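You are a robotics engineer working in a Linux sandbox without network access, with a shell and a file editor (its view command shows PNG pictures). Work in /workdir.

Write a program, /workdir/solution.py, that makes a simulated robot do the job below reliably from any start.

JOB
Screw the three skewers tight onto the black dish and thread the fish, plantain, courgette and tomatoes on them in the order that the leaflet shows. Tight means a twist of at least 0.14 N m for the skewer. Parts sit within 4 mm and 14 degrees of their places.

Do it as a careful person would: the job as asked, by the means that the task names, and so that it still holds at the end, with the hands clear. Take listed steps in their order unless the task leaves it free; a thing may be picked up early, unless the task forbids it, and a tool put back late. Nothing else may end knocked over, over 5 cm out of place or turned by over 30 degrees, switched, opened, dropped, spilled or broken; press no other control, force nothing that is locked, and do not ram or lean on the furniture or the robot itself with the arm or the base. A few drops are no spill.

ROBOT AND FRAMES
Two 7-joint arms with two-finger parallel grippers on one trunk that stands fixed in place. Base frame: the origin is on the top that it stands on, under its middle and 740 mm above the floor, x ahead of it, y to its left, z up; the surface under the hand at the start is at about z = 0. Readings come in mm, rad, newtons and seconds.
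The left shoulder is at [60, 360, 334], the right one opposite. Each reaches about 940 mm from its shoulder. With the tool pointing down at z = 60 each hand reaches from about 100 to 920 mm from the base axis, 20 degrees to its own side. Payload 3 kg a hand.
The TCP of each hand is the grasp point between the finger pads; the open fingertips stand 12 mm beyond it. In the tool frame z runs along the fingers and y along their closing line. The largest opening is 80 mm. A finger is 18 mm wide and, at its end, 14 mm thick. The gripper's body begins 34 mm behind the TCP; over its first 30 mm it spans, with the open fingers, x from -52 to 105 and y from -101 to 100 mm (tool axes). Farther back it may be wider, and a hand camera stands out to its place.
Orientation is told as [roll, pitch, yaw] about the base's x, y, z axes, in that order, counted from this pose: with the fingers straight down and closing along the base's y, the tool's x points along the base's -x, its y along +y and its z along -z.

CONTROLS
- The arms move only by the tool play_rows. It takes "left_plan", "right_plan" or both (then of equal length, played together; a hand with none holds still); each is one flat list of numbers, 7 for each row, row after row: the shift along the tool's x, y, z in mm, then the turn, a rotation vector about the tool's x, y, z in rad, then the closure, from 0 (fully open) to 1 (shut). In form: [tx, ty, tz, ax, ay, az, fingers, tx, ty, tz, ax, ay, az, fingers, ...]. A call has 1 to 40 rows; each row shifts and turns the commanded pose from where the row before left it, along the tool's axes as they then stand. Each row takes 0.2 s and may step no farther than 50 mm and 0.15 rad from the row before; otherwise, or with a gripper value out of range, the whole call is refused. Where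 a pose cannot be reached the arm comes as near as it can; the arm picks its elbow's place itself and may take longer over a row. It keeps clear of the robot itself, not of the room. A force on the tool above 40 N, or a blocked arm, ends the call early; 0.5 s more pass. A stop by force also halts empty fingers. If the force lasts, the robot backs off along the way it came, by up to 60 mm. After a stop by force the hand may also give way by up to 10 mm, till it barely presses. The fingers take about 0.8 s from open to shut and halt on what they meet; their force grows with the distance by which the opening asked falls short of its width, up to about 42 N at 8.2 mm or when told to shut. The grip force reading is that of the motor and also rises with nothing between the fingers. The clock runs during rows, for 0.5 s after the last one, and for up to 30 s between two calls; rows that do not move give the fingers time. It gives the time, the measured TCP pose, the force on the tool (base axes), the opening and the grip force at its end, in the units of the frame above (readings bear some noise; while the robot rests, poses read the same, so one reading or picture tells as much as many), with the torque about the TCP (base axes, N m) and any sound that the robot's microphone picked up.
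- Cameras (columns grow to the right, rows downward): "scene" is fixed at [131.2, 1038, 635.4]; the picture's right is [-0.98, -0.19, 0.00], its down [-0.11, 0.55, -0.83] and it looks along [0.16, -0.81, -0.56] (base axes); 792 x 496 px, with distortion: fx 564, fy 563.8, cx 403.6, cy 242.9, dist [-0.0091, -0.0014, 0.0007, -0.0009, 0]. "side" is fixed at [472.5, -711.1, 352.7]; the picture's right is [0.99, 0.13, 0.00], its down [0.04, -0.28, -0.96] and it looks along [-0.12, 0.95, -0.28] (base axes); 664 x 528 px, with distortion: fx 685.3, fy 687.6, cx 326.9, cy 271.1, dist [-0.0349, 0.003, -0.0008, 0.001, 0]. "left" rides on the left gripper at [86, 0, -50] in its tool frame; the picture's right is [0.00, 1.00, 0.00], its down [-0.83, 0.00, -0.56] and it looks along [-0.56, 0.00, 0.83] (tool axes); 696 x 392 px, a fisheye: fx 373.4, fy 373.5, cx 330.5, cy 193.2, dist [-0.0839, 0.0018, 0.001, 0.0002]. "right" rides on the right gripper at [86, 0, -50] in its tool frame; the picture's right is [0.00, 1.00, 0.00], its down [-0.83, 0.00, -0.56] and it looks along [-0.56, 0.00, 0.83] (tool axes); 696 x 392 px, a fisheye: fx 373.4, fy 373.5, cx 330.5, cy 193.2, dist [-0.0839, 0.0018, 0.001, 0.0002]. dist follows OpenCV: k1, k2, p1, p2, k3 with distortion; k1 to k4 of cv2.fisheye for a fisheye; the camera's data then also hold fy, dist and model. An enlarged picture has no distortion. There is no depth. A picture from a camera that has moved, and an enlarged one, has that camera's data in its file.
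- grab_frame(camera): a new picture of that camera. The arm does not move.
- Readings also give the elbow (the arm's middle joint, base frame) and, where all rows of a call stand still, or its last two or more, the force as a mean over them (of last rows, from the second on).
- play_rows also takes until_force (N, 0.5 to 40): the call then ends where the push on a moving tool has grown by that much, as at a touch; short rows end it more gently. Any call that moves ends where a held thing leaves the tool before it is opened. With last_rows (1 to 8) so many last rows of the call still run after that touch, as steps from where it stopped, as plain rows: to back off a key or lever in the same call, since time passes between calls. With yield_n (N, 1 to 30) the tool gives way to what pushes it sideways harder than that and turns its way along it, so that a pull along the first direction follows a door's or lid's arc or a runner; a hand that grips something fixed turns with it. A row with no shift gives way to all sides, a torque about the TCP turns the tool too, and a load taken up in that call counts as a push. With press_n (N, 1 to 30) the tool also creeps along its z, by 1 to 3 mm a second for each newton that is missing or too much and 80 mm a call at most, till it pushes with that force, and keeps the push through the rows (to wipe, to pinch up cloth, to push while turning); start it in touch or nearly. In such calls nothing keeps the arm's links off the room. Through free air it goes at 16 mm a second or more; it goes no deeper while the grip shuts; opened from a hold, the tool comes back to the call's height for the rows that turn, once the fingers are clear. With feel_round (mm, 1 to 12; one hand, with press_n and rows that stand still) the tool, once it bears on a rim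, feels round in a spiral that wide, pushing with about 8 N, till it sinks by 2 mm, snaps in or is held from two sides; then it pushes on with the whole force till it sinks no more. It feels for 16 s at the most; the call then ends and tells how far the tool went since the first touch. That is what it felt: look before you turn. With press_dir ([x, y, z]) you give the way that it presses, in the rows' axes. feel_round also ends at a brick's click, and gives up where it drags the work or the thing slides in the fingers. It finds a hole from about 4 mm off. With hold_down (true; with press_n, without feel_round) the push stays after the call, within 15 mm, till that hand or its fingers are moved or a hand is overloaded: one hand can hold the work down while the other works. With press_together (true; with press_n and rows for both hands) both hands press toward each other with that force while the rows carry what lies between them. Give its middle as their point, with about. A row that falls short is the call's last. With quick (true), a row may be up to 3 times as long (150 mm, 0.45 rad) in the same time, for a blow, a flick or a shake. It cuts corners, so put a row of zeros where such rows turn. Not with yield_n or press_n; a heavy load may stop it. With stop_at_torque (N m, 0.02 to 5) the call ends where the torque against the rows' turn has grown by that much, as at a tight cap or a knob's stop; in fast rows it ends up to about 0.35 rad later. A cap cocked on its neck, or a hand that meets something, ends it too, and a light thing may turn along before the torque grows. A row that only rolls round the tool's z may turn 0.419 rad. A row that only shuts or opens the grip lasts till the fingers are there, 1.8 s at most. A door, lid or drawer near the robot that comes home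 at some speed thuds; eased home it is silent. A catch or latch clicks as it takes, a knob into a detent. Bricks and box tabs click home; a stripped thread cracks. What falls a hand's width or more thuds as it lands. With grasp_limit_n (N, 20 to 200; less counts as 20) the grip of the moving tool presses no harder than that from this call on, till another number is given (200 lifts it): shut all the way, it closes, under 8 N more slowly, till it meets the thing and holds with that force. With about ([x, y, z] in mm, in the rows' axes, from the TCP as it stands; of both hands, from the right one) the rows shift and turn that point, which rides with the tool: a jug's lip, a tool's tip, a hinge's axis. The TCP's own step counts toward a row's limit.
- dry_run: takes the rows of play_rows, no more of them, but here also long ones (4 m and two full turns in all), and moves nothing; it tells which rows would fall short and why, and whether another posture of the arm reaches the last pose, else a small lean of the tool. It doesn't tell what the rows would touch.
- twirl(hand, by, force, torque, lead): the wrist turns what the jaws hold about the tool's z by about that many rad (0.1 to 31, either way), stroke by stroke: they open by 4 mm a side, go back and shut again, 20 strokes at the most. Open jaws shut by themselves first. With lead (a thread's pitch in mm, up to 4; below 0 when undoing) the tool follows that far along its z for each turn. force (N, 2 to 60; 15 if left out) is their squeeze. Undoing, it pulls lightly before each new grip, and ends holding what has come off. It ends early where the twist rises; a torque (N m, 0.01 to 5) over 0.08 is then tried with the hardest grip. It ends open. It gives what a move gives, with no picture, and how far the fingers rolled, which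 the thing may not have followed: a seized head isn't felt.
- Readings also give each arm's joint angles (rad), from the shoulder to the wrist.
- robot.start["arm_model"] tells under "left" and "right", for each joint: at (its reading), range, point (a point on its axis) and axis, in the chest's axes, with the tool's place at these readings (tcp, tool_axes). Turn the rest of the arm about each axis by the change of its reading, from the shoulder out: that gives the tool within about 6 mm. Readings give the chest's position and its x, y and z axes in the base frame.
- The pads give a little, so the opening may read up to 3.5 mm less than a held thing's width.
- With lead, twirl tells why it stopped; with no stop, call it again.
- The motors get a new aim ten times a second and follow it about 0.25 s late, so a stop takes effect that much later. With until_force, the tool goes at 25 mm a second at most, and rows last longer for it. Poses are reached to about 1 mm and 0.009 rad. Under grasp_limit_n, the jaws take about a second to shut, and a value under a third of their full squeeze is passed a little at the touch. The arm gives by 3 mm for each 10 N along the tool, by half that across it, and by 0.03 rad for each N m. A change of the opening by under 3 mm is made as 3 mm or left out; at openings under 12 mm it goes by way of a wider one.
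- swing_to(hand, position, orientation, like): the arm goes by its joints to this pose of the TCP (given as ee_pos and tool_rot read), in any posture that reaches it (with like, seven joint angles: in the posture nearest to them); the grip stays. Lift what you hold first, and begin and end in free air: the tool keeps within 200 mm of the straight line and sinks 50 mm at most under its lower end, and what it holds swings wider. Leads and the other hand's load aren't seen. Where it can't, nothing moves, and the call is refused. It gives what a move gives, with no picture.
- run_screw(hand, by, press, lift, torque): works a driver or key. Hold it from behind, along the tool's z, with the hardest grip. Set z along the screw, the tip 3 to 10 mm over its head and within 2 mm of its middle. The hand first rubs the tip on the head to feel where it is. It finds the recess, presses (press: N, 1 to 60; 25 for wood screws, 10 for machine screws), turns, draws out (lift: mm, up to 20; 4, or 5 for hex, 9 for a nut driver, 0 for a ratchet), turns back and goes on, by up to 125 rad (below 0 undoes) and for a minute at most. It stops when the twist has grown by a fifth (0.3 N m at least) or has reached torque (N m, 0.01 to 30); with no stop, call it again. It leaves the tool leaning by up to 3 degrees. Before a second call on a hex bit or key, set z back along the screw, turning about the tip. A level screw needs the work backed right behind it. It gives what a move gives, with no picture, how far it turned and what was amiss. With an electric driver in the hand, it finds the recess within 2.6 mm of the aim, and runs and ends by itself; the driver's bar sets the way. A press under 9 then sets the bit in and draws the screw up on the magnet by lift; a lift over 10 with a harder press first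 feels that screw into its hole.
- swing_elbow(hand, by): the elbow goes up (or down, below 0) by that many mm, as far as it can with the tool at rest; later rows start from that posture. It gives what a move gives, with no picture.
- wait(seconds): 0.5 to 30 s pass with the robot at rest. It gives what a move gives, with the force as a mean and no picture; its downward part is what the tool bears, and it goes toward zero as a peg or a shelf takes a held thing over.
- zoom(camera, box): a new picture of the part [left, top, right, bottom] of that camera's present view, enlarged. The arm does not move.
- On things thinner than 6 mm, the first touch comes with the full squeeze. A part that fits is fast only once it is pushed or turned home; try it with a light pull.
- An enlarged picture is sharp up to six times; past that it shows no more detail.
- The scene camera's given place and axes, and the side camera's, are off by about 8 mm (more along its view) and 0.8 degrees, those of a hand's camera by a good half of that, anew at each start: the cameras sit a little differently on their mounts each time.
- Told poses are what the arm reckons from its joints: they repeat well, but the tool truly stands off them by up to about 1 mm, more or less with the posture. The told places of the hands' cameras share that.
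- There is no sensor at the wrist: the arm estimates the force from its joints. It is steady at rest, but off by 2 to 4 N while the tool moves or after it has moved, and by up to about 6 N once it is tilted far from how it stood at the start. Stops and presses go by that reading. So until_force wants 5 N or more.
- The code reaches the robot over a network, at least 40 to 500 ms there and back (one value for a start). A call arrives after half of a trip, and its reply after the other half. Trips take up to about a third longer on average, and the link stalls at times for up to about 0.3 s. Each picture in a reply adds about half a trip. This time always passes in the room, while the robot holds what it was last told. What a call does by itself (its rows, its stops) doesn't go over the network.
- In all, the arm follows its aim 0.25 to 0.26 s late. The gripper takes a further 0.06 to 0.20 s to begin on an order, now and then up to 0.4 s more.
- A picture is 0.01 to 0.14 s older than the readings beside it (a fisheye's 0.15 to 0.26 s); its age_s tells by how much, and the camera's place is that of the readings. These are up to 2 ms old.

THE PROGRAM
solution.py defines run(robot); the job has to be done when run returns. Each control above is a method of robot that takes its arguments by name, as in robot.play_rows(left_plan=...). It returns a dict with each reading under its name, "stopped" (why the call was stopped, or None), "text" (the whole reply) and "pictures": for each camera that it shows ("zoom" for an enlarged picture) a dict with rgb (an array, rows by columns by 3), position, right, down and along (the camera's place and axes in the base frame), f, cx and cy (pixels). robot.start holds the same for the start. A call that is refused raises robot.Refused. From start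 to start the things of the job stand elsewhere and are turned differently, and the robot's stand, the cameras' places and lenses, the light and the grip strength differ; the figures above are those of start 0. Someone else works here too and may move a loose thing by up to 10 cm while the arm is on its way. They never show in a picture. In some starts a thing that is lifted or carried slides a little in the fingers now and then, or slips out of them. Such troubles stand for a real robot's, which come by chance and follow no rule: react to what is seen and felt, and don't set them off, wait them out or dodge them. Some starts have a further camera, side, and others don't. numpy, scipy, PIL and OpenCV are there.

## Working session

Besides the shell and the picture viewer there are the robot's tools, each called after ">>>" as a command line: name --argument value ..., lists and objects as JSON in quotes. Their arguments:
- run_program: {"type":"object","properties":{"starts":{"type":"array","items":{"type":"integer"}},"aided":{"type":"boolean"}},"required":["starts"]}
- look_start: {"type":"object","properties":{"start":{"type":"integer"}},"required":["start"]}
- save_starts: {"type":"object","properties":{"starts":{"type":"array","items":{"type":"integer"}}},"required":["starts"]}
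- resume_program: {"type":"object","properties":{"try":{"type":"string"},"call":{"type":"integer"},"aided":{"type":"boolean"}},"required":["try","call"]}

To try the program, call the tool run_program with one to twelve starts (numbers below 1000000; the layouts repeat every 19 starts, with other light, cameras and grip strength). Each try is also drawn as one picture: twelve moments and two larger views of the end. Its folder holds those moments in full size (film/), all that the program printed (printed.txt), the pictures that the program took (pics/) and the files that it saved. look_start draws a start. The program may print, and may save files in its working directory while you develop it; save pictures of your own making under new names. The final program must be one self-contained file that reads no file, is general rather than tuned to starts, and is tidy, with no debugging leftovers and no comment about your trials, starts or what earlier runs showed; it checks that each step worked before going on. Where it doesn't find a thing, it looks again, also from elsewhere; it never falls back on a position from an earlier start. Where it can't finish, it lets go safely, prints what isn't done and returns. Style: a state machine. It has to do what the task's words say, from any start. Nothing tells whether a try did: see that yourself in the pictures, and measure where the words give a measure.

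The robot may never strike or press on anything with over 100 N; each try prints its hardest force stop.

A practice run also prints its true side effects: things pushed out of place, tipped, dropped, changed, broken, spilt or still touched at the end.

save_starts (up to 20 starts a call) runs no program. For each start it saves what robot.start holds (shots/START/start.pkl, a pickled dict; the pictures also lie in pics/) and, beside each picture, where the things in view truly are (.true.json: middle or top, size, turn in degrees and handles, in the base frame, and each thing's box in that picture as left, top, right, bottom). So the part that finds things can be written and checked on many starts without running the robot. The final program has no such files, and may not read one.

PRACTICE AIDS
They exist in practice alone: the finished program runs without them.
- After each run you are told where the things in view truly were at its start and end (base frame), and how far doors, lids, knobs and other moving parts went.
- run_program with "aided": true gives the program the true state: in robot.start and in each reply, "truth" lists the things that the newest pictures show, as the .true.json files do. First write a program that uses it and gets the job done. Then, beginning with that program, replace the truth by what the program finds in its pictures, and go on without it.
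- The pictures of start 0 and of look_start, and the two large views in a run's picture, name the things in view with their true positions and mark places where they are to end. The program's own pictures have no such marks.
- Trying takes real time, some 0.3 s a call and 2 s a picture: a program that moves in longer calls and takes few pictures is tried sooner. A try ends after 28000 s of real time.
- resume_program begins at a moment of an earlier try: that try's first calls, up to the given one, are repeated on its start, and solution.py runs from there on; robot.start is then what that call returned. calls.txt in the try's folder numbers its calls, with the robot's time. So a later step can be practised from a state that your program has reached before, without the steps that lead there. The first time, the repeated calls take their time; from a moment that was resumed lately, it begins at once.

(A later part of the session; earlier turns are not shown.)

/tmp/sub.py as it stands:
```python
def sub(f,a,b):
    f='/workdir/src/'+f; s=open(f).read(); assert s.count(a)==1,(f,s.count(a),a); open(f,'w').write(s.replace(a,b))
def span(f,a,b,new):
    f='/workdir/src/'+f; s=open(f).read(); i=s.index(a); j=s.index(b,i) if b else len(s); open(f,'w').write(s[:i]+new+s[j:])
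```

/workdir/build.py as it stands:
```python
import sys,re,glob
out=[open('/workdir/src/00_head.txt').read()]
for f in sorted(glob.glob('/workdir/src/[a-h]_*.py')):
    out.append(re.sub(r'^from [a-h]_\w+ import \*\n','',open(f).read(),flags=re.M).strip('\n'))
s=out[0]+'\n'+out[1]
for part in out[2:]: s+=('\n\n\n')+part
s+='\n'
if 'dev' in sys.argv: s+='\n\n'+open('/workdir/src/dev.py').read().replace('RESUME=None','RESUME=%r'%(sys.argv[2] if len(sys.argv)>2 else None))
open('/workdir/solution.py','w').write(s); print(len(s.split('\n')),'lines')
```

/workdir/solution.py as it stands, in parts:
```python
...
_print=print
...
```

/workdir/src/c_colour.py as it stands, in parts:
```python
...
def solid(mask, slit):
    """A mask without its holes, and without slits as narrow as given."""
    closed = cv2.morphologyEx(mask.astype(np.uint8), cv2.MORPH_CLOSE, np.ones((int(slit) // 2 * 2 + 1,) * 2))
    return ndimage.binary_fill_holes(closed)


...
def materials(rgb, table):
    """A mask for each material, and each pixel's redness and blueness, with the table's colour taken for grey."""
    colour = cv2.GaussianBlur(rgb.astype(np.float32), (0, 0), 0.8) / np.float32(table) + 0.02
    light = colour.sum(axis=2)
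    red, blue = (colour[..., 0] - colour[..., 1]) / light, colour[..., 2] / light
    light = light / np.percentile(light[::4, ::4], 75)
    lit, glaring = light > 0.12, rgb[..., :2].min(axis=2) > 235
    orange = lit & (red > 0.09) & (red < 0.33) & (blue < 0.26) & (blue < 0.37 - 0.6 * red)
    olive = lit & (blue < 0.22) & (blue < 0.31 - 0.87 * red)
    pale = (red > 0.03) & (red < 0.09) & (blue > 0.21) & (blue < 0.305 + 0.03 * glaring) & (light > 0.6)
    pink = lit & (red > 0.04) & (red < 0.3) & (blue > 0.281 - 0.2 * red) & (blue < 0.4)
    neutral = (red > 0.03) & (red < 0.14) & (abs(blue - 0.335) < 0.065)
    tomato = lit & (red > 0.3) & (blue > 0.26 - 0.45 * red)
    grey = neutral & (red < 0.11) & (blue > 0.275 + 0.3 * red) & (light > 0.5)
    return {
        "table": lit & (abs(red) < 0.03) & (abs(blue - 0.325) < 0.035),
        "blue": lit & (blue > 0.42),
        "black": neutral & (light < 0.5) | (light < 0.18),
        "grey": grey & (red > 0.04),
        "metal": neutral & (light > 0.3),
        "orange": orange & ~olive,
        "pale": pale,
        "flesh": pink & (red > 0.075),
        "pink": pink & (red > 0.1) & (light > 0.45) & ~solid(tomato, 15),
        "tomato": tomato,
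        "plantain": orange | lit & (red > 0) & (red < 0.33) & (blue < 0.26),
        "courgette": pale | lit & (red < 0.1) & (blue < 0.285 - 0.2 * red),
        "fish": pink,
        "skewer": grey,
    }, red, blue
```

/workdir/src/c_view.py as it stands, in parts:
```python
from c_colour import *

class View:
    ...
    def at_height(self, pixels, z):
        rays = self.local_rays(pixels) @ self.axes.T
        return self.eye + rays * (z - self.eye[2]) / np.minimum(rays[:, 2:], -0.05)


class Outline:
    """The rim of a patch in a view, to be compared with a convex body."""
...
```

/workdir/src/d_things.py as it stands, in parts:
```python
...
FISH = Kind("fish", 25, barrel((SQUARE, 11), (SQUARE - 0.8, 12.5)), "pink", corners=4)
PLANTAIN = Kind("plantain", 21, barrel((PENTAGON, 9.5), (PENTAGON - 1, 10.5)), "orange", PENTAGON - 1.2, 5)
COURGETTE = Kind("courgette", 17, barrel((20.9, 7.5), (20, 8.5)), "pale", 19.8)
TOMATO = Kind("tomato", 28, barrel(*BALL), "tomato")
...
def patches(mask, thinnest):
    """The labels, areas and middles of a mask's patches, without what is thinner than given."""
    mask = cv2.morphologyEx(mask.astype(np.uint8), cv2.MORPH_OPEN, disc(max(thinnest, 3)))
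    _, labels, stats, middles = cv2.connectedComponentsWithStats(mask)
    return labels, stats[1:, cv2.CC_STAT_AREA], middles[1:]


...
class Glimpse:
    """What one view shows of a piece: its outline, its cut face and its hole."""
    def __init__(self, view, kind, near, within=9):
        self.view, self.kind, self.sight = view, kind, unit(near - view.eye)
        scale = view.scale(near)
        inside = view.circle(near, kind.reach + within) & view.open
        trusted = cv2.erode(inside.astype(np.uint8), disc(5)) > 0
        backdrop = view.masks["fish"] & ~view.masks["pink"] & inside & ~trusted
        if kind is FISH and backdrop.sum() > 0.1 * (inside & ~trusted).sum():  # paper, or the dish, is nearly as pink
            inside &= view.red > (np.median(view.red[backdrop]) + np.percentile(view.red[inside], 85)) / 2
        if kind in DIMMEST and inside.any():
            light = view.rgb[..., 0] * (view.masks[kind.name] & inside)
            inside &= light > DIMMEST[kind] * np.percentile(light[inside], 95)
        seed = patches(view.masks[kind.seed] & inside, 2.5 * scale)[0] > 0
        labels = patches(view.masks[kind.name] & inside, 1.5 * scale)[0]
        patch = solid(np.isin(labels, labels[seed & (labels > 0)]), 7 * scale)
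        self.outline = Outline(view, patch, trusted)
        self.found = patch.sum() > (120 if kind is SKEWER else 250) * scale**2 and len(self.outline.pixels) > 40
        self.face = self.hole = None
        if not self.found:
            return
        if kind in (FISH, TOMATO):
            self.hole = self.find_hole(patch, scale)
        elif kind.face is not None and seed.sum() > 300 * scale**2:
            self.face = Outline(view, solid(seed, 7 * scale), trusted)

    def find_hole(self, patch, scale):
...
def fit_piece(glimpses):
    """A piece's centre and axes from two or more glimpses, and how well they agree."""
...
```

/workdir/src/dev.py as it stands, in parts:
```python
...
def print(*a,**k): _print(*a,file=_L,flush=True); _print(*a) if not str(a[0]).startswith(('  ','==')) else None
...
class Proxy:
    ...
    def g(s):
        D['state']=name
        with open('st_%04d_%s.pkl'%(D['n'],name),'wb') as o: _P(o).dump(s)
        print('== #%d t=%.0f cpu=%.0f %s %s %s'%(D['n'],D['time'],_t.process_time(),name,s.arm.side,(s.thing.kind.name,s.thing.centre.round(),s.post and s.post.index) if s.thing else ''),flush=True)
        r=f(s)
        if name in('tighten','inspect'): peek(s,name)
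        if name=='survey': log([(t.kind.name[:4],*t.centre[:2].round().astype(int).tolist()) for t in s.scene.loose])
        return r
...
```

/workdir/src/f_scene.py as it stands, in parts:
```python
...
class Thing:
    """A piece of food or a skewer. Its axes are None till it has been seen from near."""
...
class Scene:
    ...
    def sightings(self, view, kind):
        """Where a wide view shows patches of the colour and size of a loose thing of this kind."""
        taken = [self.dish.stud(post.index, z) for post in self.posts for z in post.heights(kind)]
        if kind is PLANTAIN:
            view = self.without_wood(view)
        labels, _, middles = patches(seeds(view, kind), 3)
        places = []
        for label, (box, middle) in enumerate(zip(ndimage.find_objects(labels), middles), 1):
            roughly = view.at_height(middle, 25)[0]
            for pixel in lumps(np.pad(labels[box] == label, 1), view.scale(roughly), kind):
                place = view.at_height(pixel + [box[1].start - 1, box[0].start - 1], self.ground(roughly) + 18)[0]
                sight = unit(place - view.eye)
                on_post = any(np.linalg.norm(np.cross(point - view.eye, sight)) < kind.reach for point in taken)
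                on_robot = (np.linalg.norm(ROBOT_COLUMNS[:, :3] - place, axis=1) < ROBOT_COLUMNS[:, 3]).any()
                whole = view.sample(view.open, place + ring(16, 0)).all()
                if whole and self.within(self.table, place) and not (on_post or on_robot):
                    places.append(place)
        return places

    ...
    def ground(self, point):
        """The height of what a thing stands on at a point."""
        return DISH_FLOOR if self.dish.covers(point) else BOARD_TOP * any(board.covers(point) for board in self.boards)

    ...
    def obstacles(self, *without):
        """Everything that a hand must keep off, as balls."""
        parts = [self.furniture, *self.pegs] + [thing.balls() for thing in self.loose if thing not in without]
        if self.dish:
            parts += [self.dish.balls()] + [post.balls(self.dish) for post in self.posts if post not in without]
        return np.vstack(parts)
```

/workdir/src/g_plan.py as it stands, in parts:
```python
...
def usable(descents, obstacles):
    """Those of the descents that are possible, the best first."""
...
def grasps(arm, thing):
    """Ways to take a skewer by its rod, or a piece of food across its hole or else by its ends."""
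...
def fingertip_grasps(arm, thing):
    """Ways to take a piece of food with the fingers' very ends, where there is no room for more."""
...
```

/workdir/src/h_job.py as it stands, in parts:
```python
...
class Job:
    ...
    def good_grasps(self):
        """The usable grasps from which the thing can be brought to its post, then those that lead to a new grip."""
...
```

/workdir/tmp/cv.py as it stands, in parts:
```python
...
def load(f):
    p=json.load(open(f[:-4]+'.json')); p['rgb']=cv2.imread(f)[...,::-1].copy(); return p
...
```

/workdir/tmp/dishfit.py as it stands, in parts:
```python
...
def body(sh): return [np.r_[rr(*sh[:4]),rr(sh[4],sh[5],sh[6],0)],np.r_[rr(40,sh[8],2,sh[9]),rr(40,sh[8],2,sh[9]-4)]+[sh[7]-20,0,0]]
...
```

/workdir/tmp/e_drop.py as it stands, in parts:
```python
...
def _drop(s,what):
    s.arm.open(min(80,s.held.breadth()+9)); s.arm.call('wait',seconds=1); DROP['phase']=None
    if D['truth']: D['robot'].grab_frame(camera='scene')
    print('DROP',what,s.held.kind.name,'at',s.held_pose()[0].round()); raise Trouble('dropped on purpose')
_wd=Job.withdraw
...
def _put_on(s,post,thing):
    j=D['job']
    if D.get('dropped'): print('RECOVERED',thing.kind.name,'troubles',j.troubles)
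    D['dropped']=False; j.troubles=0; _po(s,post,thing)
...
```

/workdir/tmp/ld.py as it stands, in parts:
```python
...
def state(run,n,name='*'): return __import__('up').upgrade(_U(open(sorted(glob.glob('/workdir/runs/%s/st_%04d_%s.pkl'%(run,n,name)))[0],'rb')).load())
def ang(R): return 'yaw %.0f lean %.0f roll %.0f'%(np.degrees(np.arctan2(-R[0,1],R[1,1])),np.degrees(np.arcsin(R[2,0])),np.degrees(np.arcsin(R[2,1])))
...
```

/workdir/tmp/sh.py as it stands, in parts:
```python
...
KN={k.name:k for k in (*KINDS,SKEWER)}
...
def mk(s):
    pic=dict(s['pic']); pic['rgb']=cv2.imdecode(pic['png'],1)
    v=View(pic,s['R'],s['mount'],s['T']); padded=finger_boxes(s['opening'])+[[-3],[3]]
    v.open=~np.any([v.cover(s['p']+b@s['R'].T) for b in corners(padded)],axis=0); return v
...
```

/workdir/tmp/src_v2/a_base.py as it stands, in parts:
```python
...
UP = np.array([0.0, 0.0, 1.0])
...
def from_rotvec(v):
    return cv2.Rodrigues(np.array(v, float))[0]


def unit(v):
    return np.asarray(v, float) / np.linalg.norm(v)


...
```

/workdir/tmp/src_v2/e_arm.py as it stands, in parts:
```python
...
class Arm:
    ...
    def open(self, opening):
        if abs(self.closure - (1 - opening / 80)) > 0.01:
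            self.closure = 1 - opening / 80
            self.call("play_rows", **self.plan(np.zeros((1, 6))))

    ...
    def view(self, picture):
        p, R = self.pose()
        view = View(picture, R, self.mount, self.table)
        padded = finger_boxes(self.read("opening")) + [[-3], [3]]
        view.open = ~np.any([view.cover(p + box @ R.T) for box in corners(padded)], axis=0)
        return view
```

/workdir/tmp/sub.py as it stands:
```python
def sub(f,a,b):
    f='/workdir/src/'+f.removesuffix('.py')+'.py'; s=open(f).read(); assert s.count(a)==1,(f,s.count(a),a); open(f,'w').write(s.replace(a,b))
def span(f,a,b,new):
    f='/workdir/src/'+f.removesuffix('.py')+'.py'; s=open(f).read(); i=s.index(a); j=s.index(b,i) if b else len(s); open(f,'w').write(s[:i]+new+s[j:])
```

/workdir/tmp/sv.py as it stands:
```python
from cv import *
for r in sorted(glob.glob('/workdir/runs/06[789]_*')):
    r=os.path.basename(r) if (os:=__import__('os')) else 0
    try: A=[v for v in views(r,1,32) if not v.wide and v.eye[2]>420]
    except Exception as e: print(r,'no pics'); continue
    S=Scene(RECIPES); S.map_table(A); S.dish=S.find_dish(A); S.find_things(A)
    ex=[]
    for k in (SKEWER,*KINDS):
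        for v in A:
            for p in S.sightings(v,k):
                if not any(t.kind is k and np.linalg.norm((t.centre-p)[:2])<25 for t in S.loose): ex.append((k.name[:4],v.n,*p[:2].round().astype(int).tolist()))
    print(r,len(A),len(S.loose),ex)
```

```bash
cd /workdir/tmp; export OMP_NUM_THREADS=1; cat > ed.py <<'E'
from sub import *
sub('c_colour','(blue < 0.305 + 0.03 * glaring) & (light > 0.6)\n','(blue < 0.305 + 0.03 * glaring) & (light > 0.4)\n    green = lit & (red < 0.1) & (blue < 0.285 - 0.2 * red)\n')
sub('c_colour','''        "pale": pale,
''','''        "pale or rind": pale | green & (red < 0.03),
        "cut face": pale | orange,
''')
sub('c_colour','pale | lit & (red < 0.1) & (blue < 0.285 - 0.2 * red),','pale | green,')
sub('d_things','"pale", 19.8','"pale or rind", 19.8')
sub('d_things','''        if kind in (FISH, TOMATO):
            self.hole = self.find_hole(patch, scale)
        elif kind.face is not None and seed.sum() > 300 * scale**2:
            self.face = Outline(view, solid(seed, 7 * scale), trusted)
''','''        face = patches(seed & view.masks["cut face"], 2.5 * scale)[0] > 0
        if kind in (FISH, TOMATO):
            self.hole = self.find_hole(patch, scale)
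        elif kind.face is not None and face.sum() > 300 * scale**2:
            self.face = Outline(view, solid(face, 7 * scale), trusted)
''')
E
python ed.py; python reg.py '070*' courgette 8; python sv.py; cat > q.py <<'E'
from sh import *
S=pickle.load(open('keep/s156.pkl','rb'))
G=[Glimpse(mk(s),COURGETTE,np.array([204,81,27.]),12) for s in S if s['n'] in (646,650,654)]
for a,b in((0,1),(1,2),(0,2)):
    c,A,q=fit_piece([G[a],G[b]]); print(c,A[:,2],q)
E
python q.py
```

```text
070_start153 hit 41 miss 0 false 0 [] 
    [(483, 0.88, 1.9), (799, 0.87, 0.9), (879, 0.84, 0.9)]
070_start154 hit 43 miss 0 false 0 [] 
    [(471, 0.6, 1.3), (536, 0.84, 1.9), (749, 0.84, 0.7), (1051, 0.75, 0.8)]
070_start155 hit 72 miss 0 false 7 [('false', 343, 623, 376), ('false', 492, 628, -64), ('false', 492, 638, -115), ('false', 495, 634, -58), ('false', 605, 635, -63), ('false', 696, 626, 377), ('false', 1266, 633, -65)] 
    [(516, 0.84, 0.6), (830, 0.83, 1.1), (1037, 0.86, 1.5)]
070_start156 hit 119 miss 0 false 0 [] 
    [(604, 0.64, 1.8), (686, 0.79, 1.2), (1115, 0.84, 1.1), (1179, 0.81, 1.2)]
067_start134 8 15 [('fish', 19, 171, 229), ('plan', 22, 249, 195)]
067_start135 8 15 [('skew', 19, 238, -100), ('skew', 19, 221, -99), ('skew', 28, 226, -109), ('skew', 28, 582, 59)]
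067_start136 8 15 [('fish', 12, 716, -386)]
067_start137 8 15 [('skew', 19, 260, -341)]
067_start138 8 15 [('skew', 22, 331, -367)]
067_start139 8 15 [('fish', 12, 237, -218), ('fish', 15, 236, -214), ('cour', 6, 440, -185), ('cour', 9, 444, -187)]
068_start140 8 15 []
068_start141 8 15 [('fish', 15, 340, 536)]
068_start142 8 15 [('skew', 19, 231, -273), ('skew', 19, 215, -263), ('skew', 28, 196, -92), ('skew', 28, 214, -265), ('skew', 28, 230, -278), ('skew', 28, 232, -256), ('fish', 12, 660, 620), ('cour', 6, 225, -239)]
068_start143 8 15 [('cour', 6, 524, -241), ('cour', 15, 392, -511)]
068_start144 8 15 [('fish', 12, 711, 49)]
068_start145 8 15 [('fish', 25, 322, 418), ('fish', 28, 328, 417)]
068_start146 8 15 []
069_start147 8 15 []
069_start148 8 15 [('skew', 19, 184, -249)]
069_start149 8 15 [('skew', 6, 70, 273), ('plan', 6, 470, -178)]
069_start150 8 15 [('fish', 25, 309, 434), ('cour', 15, 167, -532), ('toma', 6, 184, -182), ('toma', 6, 245, -220), ('toma', 6, 515, -181), ('toma', 9, 519, -187), ('toma', 15, 243, -225)]
069_start151 8 15 [('plan', 25, 339, 531), ('plan', 28, 339, 528)]
069_start152 8 15 [('fish', 10, 721, 271), ('fish', 13, 718, 82), ('fish', 13, 719, 183), ('fish', 13, 719, 211), ('fish', 23, 729, 79), ('fish', 23, 729, -27)]
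[204.43  80.28  26.42] [ 0.86 -0.18  0.48] 0.7336372112982446
[204.08  80.87  27.1 ] [ 0.87 -0.14  0.47] 0.6915542140591421
[204.33  80.32  28.43] [ 0.87 -0.14  0.48] 0.7114942090852657
```

```bash
cd /workdir/tmp; export OMP_NUM_THREADS=1; cat > ed.py <<'E'
from sub import *
sub('f_scene','''                place = view.at_height(pixel + [box[1].start - 1, box[0].start - 1], self.ground(roughly) + 18)[0]
''','''                height = self.ground(roughly) + (10 if kind is COURGETTE else 18)
                place = view.at_height(pixel + [box[1].start - 1, box[0].start - 1], height)[0]
''')
E
python ed.py; cat > q.py <<'E'
from ld import *
import time
j=state('070_start156',682,'choose'); print([(p.threaded) for p in j.scene.posts],j.scene.dish.numbers)
z=unit([0.87,-0.14,0.47]); A=from_rotvec(unit(np.cross(UP,z))*np.arccos(z[2]))
j.thing=Thing(COURGETTE,[204.2,80.5,27],A); j.scene.loose.append(j.thing); j.post=j.scene.posts[1]
t=time.time(); g=next(j.good_grasps(),None); print(g and (g.arm.side,ang(g.R),g.held.centre,g.held.axes[:,2]),time.time()-t)
E
python q.py
```

```text
[0, 0, 1] [174.98  80.9    6.23]
None 2.4598960876464844
```

```bash
cd /workdir/tmp; export OMP_NUM_THREADS=1; cat > dm.py <<'E'
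from ld import *
import time
j=state('070_start154',0,'start') if 0 else state('070_start154',int(sorted(glob.glob('/workdir/runs/070_start154/st_*_choose.pkl'))[12].split('st_')[-1][:4]),'choose')
sc=j.scene; sc.loose=[]; print(sc.dish.numbers)
for p in sc.posts: p.has_skewer=p.screwed=p.tight=True; p.threaded=int(sys.argv[2])
k=KN[sys.argv[1]]; j.post=sc.posts[1]
for y in (0,8,16,24,31):
    row=''
    for x in (0,12,24,36,48,60,72,84,96):
        th=Thing(k,sc.dish.place([x,y,6+k.height/2]),sc.dish.axes)
        if min(np.hypot(x-s,y) for s in(0,73.5))<12.5+k.body[:,1].max()-1: row+=' #'; continue
        j.thing=th; sc.loose=[th]; O=sc.obstacles(th)
        a=any(any(usable(grasps(arm,th),O)) for arm in j.arms); b=a or any(any(usable(fingertip_grasps(arm,th),O)) for arm in j.arms)
        row+=' G' if a else ' f' if b else ' .'
    print(k.name,sys.argv[2],'y=%2d'%y,row,flush=True)
E
(python dm.py courgette 0; python dm.py courgette 2; python dm.py fish 2) > o1.txt & (python dm.py tomato 1; python dm.py tomato 3; python dm.py plantain 3) > p1.txt; wait; cat o1.txt p1.txt
```

```text
[361.08 -78.67   4.7 ]
courgette 0 y= 0  # # # . # # # # #
courgette 0 y= 8  # # # . # # # # #
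courgette 0 y=16  # # # . # # # # #
courgette 0 y=24  # # f f f # # # .
courgette 0 y=31  # G G G G . # . f
[361.08 -78.67   4.7 ]
courgette 2 y= 0  # # # . # # # # #
courgette 2 y= 8  # # # . # # # # #
courgette 2 y=16  # # # . # # # # #
courgette 2 y=24  # # f f f # # # .
courgette 2 y=31  # f G G G . # . f
[361.08 -78.67   4.7 ]
fish 2 y= 0  # # # . # # # # #
fish 2 y= 8  # # # . # # # # #
fish 2 y=16  # # . . . # # # #
fish 2 y=24  # # f f f # # # f
fish 2 y=31  f f G G G f f . G
[361.08 -78.67   4.7 ]
tomato 1 y= 0  # # # . # # # # #
tomato 1 y= 8  # # # . # # # # #
tomato 1 y=16  # # . . . # # # f
tomato 1 y=24  # # f f f . # # f
tomato 1 y=31  f G G G G f f f f
[361.08 -78.67   4.7 ]
tomato 3 y= 0  # # # . # # # # #
tomato 3 y= 8  # # # . # # # # #
tomato 3 y=16  # # . . . # # # f
tomato 3 y=24  # # f f f . # # f
tomato 3 y=31  f f f G G f f . f
[361.08 -78.67   4.7 ]
plantain 3 y= 0  # # # . # # # # #
plantain 3 y= 8  # # # . # # # # #
plantain 3 y=16  # # # . # # # # #
plantain 3 y=24  # # . f f # # # f
plantain 3 y=31  f f f G G f f . f
```

```bash
cd /workdir; export OMP_NUM_THREADS=1; sed -i "s/    if D.get('dropped'): print('RECOVERED',thing.kind.name,'troubles',j.troubles)/    if D.get('dropped'): log('RECOVERED',thing.kind.name,'troubles',j.troubles)/; s/print('DROP',what/log('DROP',what/" tmp/e_drop.py; cat >> tmp/e_drop.py <<'E'
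_print2=print
def print(*a,**k):
    if 'dropped on purpose' in str(a[0]) or 'is not on its post' in str(a[0]): _print(*a,file=_L,flush=True)
    else: _print2(*a,**k)
E
python build.py dev; cat tmp/e_drop.py >> solution.py; python -c "import solution"; rm -f runs/070_start15[345]/shots.pkl.x
```

```text
2188 lines
```

>>> run_program --starts '[157,158,159,160,161,162,163,164]' --aided true

```text
start 157: the program ran to its end; ended at 2224 s after 1280 calls; force stops 0; side effects: none; picture: runs/071_start157/film.png
truly, at the start (base frame, mm): skewer dish middle [355.0, -88.0, 15.0], turned -90.0 degrees; plantain slice middle [472.0, -51.0, 11.0], turned 41.0 degrees; fish chunk middle [351.0, 92.0, 25.0], turned -95.0 degrees; courgette slice middle [367.0, -531.0, 9.0], turned -162.0 degrees; cherry tomato middle [293.0, -543.0, 14.0], turned -179.0 degrees; courgette slice middle [527.0, -394.0, 9.0], turned 77.0 degrees; cherry tomato middle [230.0, -99.0, 14.0], turned 108.0 degrees; plantain slice middle [418.0, 186.0, 23.0], turned -83.0 degrees; fish chunk middle [208.0, 12.0, 13.0], turned -125.0 degrees; fish chunk middle [184.0, 196.0, 13.0], turned -36.0 degrees; courgette slice middle [344.0, -362.0, 21.0], turned 139.0 degrees; cherry tomato middle [461.0, -129.0, 14.0], turned 134.0 degrees; plantain slice middle [435.0, 308.0, 11.0], turned 174.0 degrees; skewer middle [269.0, -424.0, 85.0], turned -88.0 degrees; skewer middle [344.0, -422.0, 85.0], turned -88.0 degrees; skewer middle [419.0, -420.0, 85.0], turned -88.0 degrees
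truly, at the end (base frame, mm): skewer dish middle [352.0, -86.0, 15.0], turned -90.0 degrees; plantain slice middle [353.0, 1.0, 47.0], turned 52.0 degrees; fish chunk middle [352.0, -148.0, 49.0], turned -104.0 degrees; courgette slice middle [352.0, -148.0, 70.0], turned -94.0 degrees; cherry tomato middle [352.0, 1.0, 113.0], turned 13.0 degrees; courgette slice middle [353.0, 2.0, 91.0], turned 127.0 degrees; cherry tomato middle [352.0, -149.0, 92.0], turned 57.0 degrees; plantain slice middle [352.0, -73.0, 92.0], turned -93.0 degrees; fish chunk middle [352.0, 1.0, 70.0], turned -92.0 degrees; fish chunk middle [352.0, -74.0, 115.0], turned -92.0 degrees; courgette slice middle [352.0, -74.0, 45.0], turned -133.0 degrees; cherry tomato middle [353.0, -74.0, 67.0], turned -169.0 degrees; plantain slice middle [352.0, -148.0, 117.0], turned 55.0 degrees; skewer middle [352.0, -149.0, 91.0], turned -76.0 degrees; skewer middle [352.0, -74.0, 91.0], turned -44.0 degrees; skewer middle [353.0, 1.0, 91.0], turned -37.0 degrees
pick: stopped in row 4 (right hand): the held thing left the tool; the commanded pose is now the measured one
carry: stopped (left hand): the held thing left the tool; the commanded pose is now the measured one

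start 158: the program ran to its end; ended at 1957 s after 1077 calls; force stops 0; side effects: none; picture: runs/071_start158/film.png
truly, at the start (base frame, mm): skewer dish middle [278.0, -83.0, 15.0], turned 177.0 degrees; plantain slice middle [417.0, 225.0, 23.0], turned -132.0 degrees; fish chunk middle [468.0, 39.0, 25.0], turned -69.0 degrees; courgette slice middle [519.0, -301.0, 9.0], turned 133.0 degrees; cherry tomato middle [233.0, -215.0, 14.0], turned 10.0 degrees; courgette slice middle [440.0, -214.0, 9.0], turned 68.0 degrees; cherry tomato middle [386.0, -516.0, 14.0], turned 58.0 degrees; plantain slice middle [527.0, -83.0, 11.0], turned 78.0 degrees; fish chunk middle [197.0, 50.0, 13.0], turned 9.0 degrees; fish chunk middle [188.0, 225.0, 13.0], turned -12.0 degrees; courgette slice middle [218.0, -485.0, 15.0], turned 12.0 degrees; cherry tomato middle [381.0, -370.0, 26.0], turned 104.0 degrees; plantain slice middle [203.0, 157.0, 11.0], turned 32.0 degrees; skewer middle [280.0, -445.0, 85.0], turned -90.0 degrees; skewer middle [355.0, -445.0, 85.0], turned -90.0 degrees; skewer middle [430.0, -445.0, 85.0], turned -90.0 degrees
truly, at the end (base frame, mm): skewer dish middle [279.0, -83.0, 15.0], turned 177.0 degrees; plantain slice middle [217.0, -80.0, 117.0], turned 107.0 degrees; fish chunk middle [218.0, -79.0, 49.0], turned 177.0 degrees; courgette slice middle [218.0, -80.0, 70.0], turned 175.0 degrees; cherry tomato middle [366.0, -87.0, 113.0], turned 50.0 degrees; courgette slice middle [291.0, -83.0, 45.0], turned -50.0 degrees; cherry tomato middle [291.0, -83.0, 67.0], turned -175.0 degrees; plantain slice middle [366.0, -87.0, 47.0], turned 177.0 degrees; fish chunk middle [291.0, -83.0, 115.0], turned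 175.0 degrees; fish chunk middle [367.0, -87.0, 70.0], turned 180.0 degrees; courgette slice middle [367.0, -87.0, 91.0], turned -44.0 degrees; cherry tomato middle [216.0, -80.0, 92.0], turned -136.0 degrees; plantain slice middle [291.0, -83.0, 92.0], turned 35.0 degrees; skewer middle [217.0, -80.0, 91.0], turned 8.0 degrees; skewer middle [367.0, -87.0, 91.0], turned -37.0 degrees; skewer middle [292.0, -83.0, 91.0], turned -20.0 degrees

start 159: the program ran to its end; ended at 2149 s after 1477 calls; force stops 0; side effects: none; picture: runs/071_start159/film.png
truly, at the start (base frame, mm): skewer dish middle [314.0, -216.0, 15.0], turned -87.0 degrees; plantain slice middle [185.0, -299.0, 11.0], turned 158.0 degrees; fish chunk middle [437.0, -156.0, 13.0], turned -111.0 degrees; courgette slice middle [526.0, -420.0, 9.0], turned -44.0 degrees; cherry tomato middle [513.0, -560.0, 14.0], turned 45.0 degrees; courgette slice middle [491.0, -331.0, 9.0], turned -87.0 degrees; cherry tomato middle [185.0, -528.0, 14.0], turned -178.0 degrees; plantain slice middle [452.0, -236.0, 11.0], turned 176.0 degrees; fish chunk middle [153.0, -55.0, 18.0], turned -108.0 degrees; fish chunk middle [155.0, 75.0, 25.0], turned -68.0 degrees; courgette slice middle [289.0, -608.0, 9.0], turned -128.0 degrees; cherry tomato middle [511.0, -172.0, 14.0], turned -128.0 degrees; plantain slice middle [454.0, 202.0, 11.0], turned 126.0 degrees; skewer middle [280.0, -545.0, 85.0], turned -90.0 degrees; skewer middle [355.0, -545.0, 85.0], turned -90.0 degrees; skewer middle [430.0, -545.0, 85.0], turned -90.0 degrees
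truly, at the end (base frame, mm): skewer dish middle [319.0, -217.0, 15.0], turned -87.0 degrees; plantain slice middle [321.0, -279.0, 117.0], turned -164.0 degrees; fish chunk middle [322.0, -279.0, 49.0], turned -90.0 degrees; courgette slice middle [315.0, -130.0, 91.0], turned -52.0 degrees; cherry tomato middle [321.0, -279.0, 92.0], turned -36.0 degrees; courgette slice middle [318.0, -204.0, 45.0], turned -35.0 degrees; cherry tomato middle [314.0, -130.0, 113.0], turned -95.0 degrees; plantain slice middle [318.0, -205.0, 92.0], turned -158.0 degrees; fish chunk middle [318.0, -204.0, 115.0], turned -88.0 degrees; fish chunk middle [314.0, -130.0, 70.0], turned -93.0 degrees; courgette slice middle [322.0, -279.0, 70.0], turned -44.0 degrees; cherry tomato middle [318.0, -205.0, 67.0], turned -106.0 degrees; plantain slice middle [314.0, -129.0, 47.0], turned 59.0 degrees; skewer middle [315.0, -130.0, 91.0], turned 6.0 degrees; skewer middle [322.0, -279.0, 91.0], turned -8.0 degrees; skewer middle [318.0, -205.0, 91.0], turned -16.0 degrees
pick: stopped in row 1 (right hand): the held thing left the tool; the commanded pose is now the measured one
carry: the tomato has slipped out of the fingers
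carry: the tomato has slipped out of the fingers
align: the tomato has slipped out of the fingers

start 160: the program ran to its end; ended at 2215 s after 1254 calls; force stops 0; side effects: none; picture: runs/071_start160/film.png
truly, at the start (base frame, mm): skewer dish middle [362.0, -108.0, 15.0], turned -84.0 degrees; plantain slice middle [197.0, 13.0, 11.0], turned 159.0 degrees; fish chunk middle [166.0, 286.0, 13.0], turned -40.0 degrees; courgette slice middle [418.0, -515.0, 9.0], turned 65.0 degrees; cherry tomato middle [311.0, -368.0, 26.0], turned -125.0 degrees; courgette slice middle [193.0, -447.0, 9.0], turned 138.0 degrees; cherry tomato middle [503.0, -448.0, 14.0], turned 64.0 degrees; plantain slice middle [389.0, 141.0, 23.0], turned -166.0 degrees; fish chunk middle [274.0, 126.0, 25.0], turned 3.0 degrees; fish chunk middle [402.0, 296.0, 25.0], turned -39.0 degrees; courgette slice middle [479.0, -207.0, 9.0], turned 174.0 degrees; cherry tomato middle [182.0, -353.0, 14.0], turned -61.0 degrees; plantain slice middle [181.0, 164.0, 11.0], turned 131.0 degrees; skewer middle [280.0, -445.0, 85.0], turned -90.0 degrees; skewer middle [355.0, -445.0, 85.0], turned -90.0 degrees; skewer middle [430.0, -445.0, 85.0], turned -90.0 degrees
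truly, at the end (base frame, mm): skewer dish middle [363.0, -107.0, 15.0], turned -84.0 degrees; plantain slice middle [361.0, -95.0, 92.0], turned -13.0 degrees; fish chunk middle [353.0, -20.0, 70.0], turned -91.0 degrees; courgette slice middle [370.0, -169.0, 70.0], turned 179.0 degrees; cherry tomato middle [369.0, -170.0, 92.0], turned -161.0 degrees; courgette slice middle [354.0, -20.0, 91.0], turned -92.0 degrees; cherry tomato middle [361.0, -95.0, 67.0], turned 103.0 degrees; plantain slice middle [354.0, -20.0, 47.0], turned -159.0 degrees; fish chunk middle [369.0, -169.0, 49.0], turned -90.0 degrees; fish chunk middle [362.0, -95.0, 115.0], turned -85.0 degrees; courgette slice middle [361.0, -95.0, 45.0], turned -105.0 degrees; cherry tomato middle [354.0, -20.0, 113.0], turned -117.0 degrees; plantain slice middle [324.0, -25.0, 25.0], turned 90.0 degrees; skewer middle [354.0, -20.0, 91.0], turned 141.0 degrees; skewer middle [369.0, -169.0, 91.0], turned -12.0 degrees; skewer middle [362.0, -95.0, 91.0], turned -43.0 degrees
choose: no plantain is to be seen
choose: no plantain is to be seen
choose: no plantain is to be seen
choose: no plantain is to be seen
choose: no plantain is to be seen
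choose: no plantain is to be seen
choose: no plantain is to be seen
choose: no plantain is to be seen
Not done: skewer 3 lacks plantain.

start 161: the program ran to its end; ended at 761 s after 504 calls; force stops 0; side effects: none; picture: runs/071_start161/film.png
truly, at the start (base frame, mm): skewer dish middle [306.0, 3.0, 15.0], turned -83.0 degrees; plantain slice middle [266.0, 293.0, 23.0], turned 100.0 degrees; fish chunk middle [257.0, 420.0, 19.0], turned -37.0 degrees; courgette slice middle [183.0, -84.0, 9.0], turned -11.0 degrees; cherry tomato middle [443.0, 1.0, 14.0], turned -127.0 degrees; courgette slice middle [507.0, -379.0, 9.0], turned -89.0 degrees; cherry tomato middle [294.0, -276.0, 26.0], turned 167.0 degrees; plantain slice middle [431.0, 443.0, 18.0], turned -26.0 degrees; fish chunk middle [440.0, 267.0, 25.0], turned 147.0 degrees; fish chunk middle [432.0, 193.0, 13.0], turned 49.0 degrees; courgette slice middle [224.0, -263.0, 9.0], turned 76.0 degrees; cherry tomato middle [322.0, -429.0, 14.0], turned 82.0 degrees; plantain slice middle [202.0, 229.0, 11.0], turned 23.0 degrees; skewer middle [295.0, -326.0, 85.0], turned -90.0 degrees; skewer middle [370.0, -326.0, 85.0], turned -90.0 degrees; skewer middle [445.0, -326.0, 85.0], turned -90.0 degrees
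truly, at the end (base frame, mm): skewer dish middle [304.0, 5.0, 15.0], turned -84.0 degrees; plantain slice middle [266.0, 293.0, 23.0], turned 100.0 degrees; fish chunk middle [257.0, 420.0, 19.0], turned -37.0 degrees; courgette slice middle [183.0, -84.0, 9.0], turned -11.0 degrees; cherry tomato middle [443.0, 1.0, 14.0], turned -127.0 degrees; courgette slice middle [507.0, -379.0, 9.0], turned -89.0 degrees; cherry tomato middle [294.0, -276.0, 26.0], turned 167.0 degrees; plantain slice middle [431.0, 443.0, 18.0], turned -26.0 degrees; fish chunk middle [440.0, 267.0, 25.0], turned 147.0 degrees; fish chunk middle [432.0, 193.0, 13.0], turned 49.0 degrees; courgette slice middle [224.0, -263.0, 9.0], turned 76.0 degrees; cherry tomato middle [322.0, -429.0, 14.0], turned 82.0 degrees; plantain slice middle [202.0, 229.0, 11.0], turned 23.0 degrees; skewer middle [295.0, -326.0, 85.0], turned -90.0 degrees; skewer middle [329.0, 98.0, 22.0], turned -65.0 degrees; skewer middle [303.0, 17.0, 91.0], turned -72.0 degrees
screw: the fingers did not get the skewer
screw: the fingers did not get the skewer
screw: the fingers did not get the skewer
screw: the fingers did not get the skewer
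screw: the fingers did not get the skewer
screw: the fingers did not get the skewer
screw: the fingers did not get the skewer
screw: the fingers did not get the skewer
Not done: skewer 1 is not screwed tight.
Not done: skewer 1 lacks plantain, fish, courgette, tomato.
Not done: skewer 2 lacks courgette, tomato, plantain, fish.
Not done: skewer 3 is not screwed tight.
Not done: skewer 3 lacks fish, courgette, tomato, plantain.

start 162: the program ran to its end; ended at 920 s after 520 calls; force stops 0; side effects: none; picture: runs/071_start162/film.png
truly, at the start (base frame, mm): skewer dish middle [395.0, -107.0, 15.0], turned -5.0 degrees; plantain slice middle [433.0, 270.0, 11.0], turned -128.0 degrees; fish chunk middle [267.0, 65.0, 25.0], turned 20.0 degrees; courgette slice middle [384.0, -233.0, 9.0], turned -13.0 degrees; cherry tomato middle [180.0, -404.0, 14.0], turned -114.0 degrees; courgette slice middle [469.0, -494.0, 9.0], turned 125.0 degrees; cherry tomato middle [503.0, -328.0, 14.0], turned 168.0 degrees; plantain slice middle [254.0, 312.0, 11.0], turned -109.0 degrees; fish chunk middle [433.0, 179.0, 25.0], turned -146.0 degrees; fish chunk middle [343.0, 120.0, 25.0], turned 11.0 degrees; courgette slice middle [525.0, -266.0, 9.0], turned -112.0 degrees; cherry tomato middle [367.0, -535.0, 14.0], turned -133.0 degrees; plantain slice middle [193.0, 238.0, 11.0], turned -166.0 degrees; skewer middle [241.0, -455.0, 85.0], turned -90.0 degrees; skewer middle [316.0, -456.0, 85.0], turned -90.0 degrees; skewer middle [391.0, -456.0, 85.0], turned -90.0 degrees
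truly, at the end (base frame, mm): skewer dish middle [200.0, 10.0, 15.0], turned -41.0 degrees; plantain slice middle [433.0, 270.0, 11.0], turned -128.0 degrees; fish chunk middle [273.0, 69.0, 25.0], turned 29.0 degrees; courgette slice middle [384.0, -233.0, 9.0], turned -13.0 degrees; cherry tomato middle [179.0, -404.0, 14.0], turned -113.0 degrees; courgette slice middle [469.0, -494.0, 9.0], turned 125.0 degrees; cherry tomato middle [503.0, -328.0, 14.0], turned 168.0 degrees; plantain slice middle [254.0, 312.0, 11.0], turned -109.0 degrees; fish chunk middle [435.0, 180.0, 25.0], turned -145.0 degrees; fish chunk middle [344.0, 121.0, 25.0], turned 11.0 degrees; courgette slice middle [525.0, -266.0, 9.0], turned -112.0 degrees; cherry tomato middle [367.0, -535.0, 14.0], turned -133.0 degrees; plantain slice middle [193.0, 238.0, 11.0], turned -166.0 degrees; skewer middle [134.0, 67.0, 91.0], turned -10.0 degrees; skewer middle [190.0, 18.0, 91.0], turned -87.0 degrees; skewer middle [265.0, 3.0, 22.0], turned -39.0 degrees
align: the dish is not to be seen
align: the dish is not to be seen
align: the dish is not to be seen
pick: the fingers did not get the skewer
pick: the fingers did not get the skewer
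pick: stopped in row 5 (left hand): the held thing left the tool; the commanded pose is now the measured one
Not done: skewer 1 lacks plantain, fish, courgette, tomato.
Not done: skewer 2 lacks courgette, tomato, plantain, fish.
Not done: skewer 3 is not screwed tight.
Not done: skewer 3 lacks fish, courgette, tomato, plantain.

start 163: the program ran to its end; ended at 2047 s after 1222 calls; force stops 0; side effects: none; picture: runs/071_start163/film.png
truly, at the start (base frame, mm): skewer dish middle [327.0, -14.0, 15.0], turned -85.0 degrees; plantain slice middle [192.0, -64.0, 11.0], turned 29.0 degrees; fish chunk middle [335.0, 257.0, 25.0], turned -30.0 degrees; courgette slice middle [327.0, -242.0, 21.0], turned 84.0 degrees; cherry tomato middle [193.0, -163.0, 14.0], turned 0.0 degrees; courgette slice middle [186.0, -252.0, 9.0], turned -61.0 degrees; cherry tomato middle [521.0, -238.0, 14.0], turned -39.0 degrees; plantain slice middle [187.0, 33.0, 11.0], turned -147.0 degrees; fish chunk middle [218.0, 382.0, 13.0], turned 29.0 degrees; fish chunk middle [342.0, 394.0, 13.0], turned 5.0 degrees; courgette slice middle [210.0, -403.0, 9.0], turned -2.0 degrees; cherry tomato middle [489.0, -102.0, 14.0], turned 118.0 degrees; plantain slice middle [491.0, 162.0, 17.0], turned 53.0 degrees; skewer middle [269.0, -351.0, 85.0], turned -86.0 degrees; skewer middle [344.0, -346.0, 85.0], turned -86.0 degrees; skewer middle [419.0, -341.0, 85.0], turned -86.0 degrees
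truly, at the end (base frame, mm): skewer dish middle [327.0, -14.0, 15.0], turned -85.0 degrees; plantain slice middle [333.0, -76.0, 117.0], turned -85.0 degrees; fish chunk middle [333.0, -77.0, 49.0], turned -93.0 degrees; courgette slice middle [320.0, 73.0, 91.0], turned 106.0 degrees; cherry tomato middle [326.0, -3.0, 67.0], turned 0.0 degrees; courgette slice middle [326.0, -2.0, 45.0], turned -62.0 degrees; cherry tomato middle [319.0, 72.0, 113.0], turned 14.0 degrees; plantain slice middle [319.0, 72.0, 47.0], turned 134.0 degrees; fish chunk middle [326.0, -2.0, 115.0], turned -85.0 degrees; fish chunk middle [320.0, 72.0, 70.0], turned -86.0 degrees; courgette slice middle [333.0, -77.0, 70.0], turned -23.0 degrees; cherry tomato middle [333.0, -76.0, 92.0], turned 131.0 degrees; plantain slice middle [327.0, -2.0, 92.0], turned -12.0 degrees; skewer middle [320.0, 72.0, 91.0], turned 101.0 degrees; skewer middle [326.0, -2.0, 91.0], turned -36.0 degrees; skewer middle [333.0, -77.0, 91.0], turned -43.0 degrees
carry: the fish has slipped out of the fingers

start 164: the program ran to its end; ended at 1836 s after 1246 calls; force stops 0; side effects: none; picture: runs/071_start164/film.png
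truly, at the start (base frame, mm): skewer dish middle [287.0, -2.0, 15.0], turned -77.0 degrees; plantain slice middle [470.0, 111.0, 11.0], turned -82.0 degrees; fish chunk middle [328.0, 293.0, 25.0], turned -65.0 degrees; courgette slice middle [345.0, -426.0, 9.0], turned 96.0 degrees; cherry tomato middle [507.0, -357.0, 14.0], turned 25.0 degrees; courgette slice middle [189.0, -308.0, 9.0], turned 97.0 degrees; cherry tomato middle [337.0, -252.0, 26.0], turned -37.0 degrees; plantain slice middle [416.0, 415.0, 18.0], turned 122.0 degrees; fish chunk middle [270.0, 436.0, 13.0], turned 173.0 degrees; fish chunk middle [336.0, 390.0, 25.0], turned 1.0 degrees; courgette slice middle [489.0, -281.0, 21.0], turned -142.0 degrees; cherry tomato middle [485.0, 13.0, 14.0], turned -54.0 degrees; plantain slice middle [498.0, -68.0, 11.0], turned -45.0 degrees; skewer middle [295.0, -342.0, 85.0], turned -91.0 degrees; skewer middle [370.0, -343.0, 85.0], turned -91.0 degrees; skewer middle [445.0, -343.0, 85.0], turned -91.0 degrees
truly, at the end (base frame, mm): skewer dish middle [286.0, -1.0, 15.0], turned -77.0 degrees; plantain slice middle [283.0, 11.0, 92.0], turned 179.0 degrees; fish chunk middle [300.0, -61.0, 49.0], turned -78.0 degrees; courgette slice middle [300.0, -62.0, 70.0], turned 134.0 degrees; cherry tomato middle [300.0, -62.0, 92.0], turned 66.0 degrees; courgette slice middle [266.0, 84.0, 91.0], turned -115.0 degrees; cherry tomato middle [265.0, 84.0, 113.0], turned 4.0 degrees; plantain slice middle [301.0, -62.0, 117.0], turned -143.0 degrees; fish chunk middle [266.0, 84.0, 70.0], turned -71.0 degrees; fish chunk middle [283.0, 11.0, 115.0], turned -76.0 degrees; courgette slice middle [283.0, 11.0, 45.0], turned -73.0 degrees; cherry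 tomato middle [283.0, 11.0, 67.0], turned -10.0 degrees; plantain slice middle [266.0, 83.0, 47.0], turned -7.0 degrees; skewer middle [301.0, -62.0, 91.0], turned -87.0 degrees; skewer middle [266.0, 84.0, 91.0], turned 173.0 degrees; skewer middle [283.0, 11.0, 91.0], turned -57.0 degrees
pick: the fingers did not get the skewer
locate: the skewer is not where it was
make_room: there is no way to the skewer
locate: there is no place to look from
```

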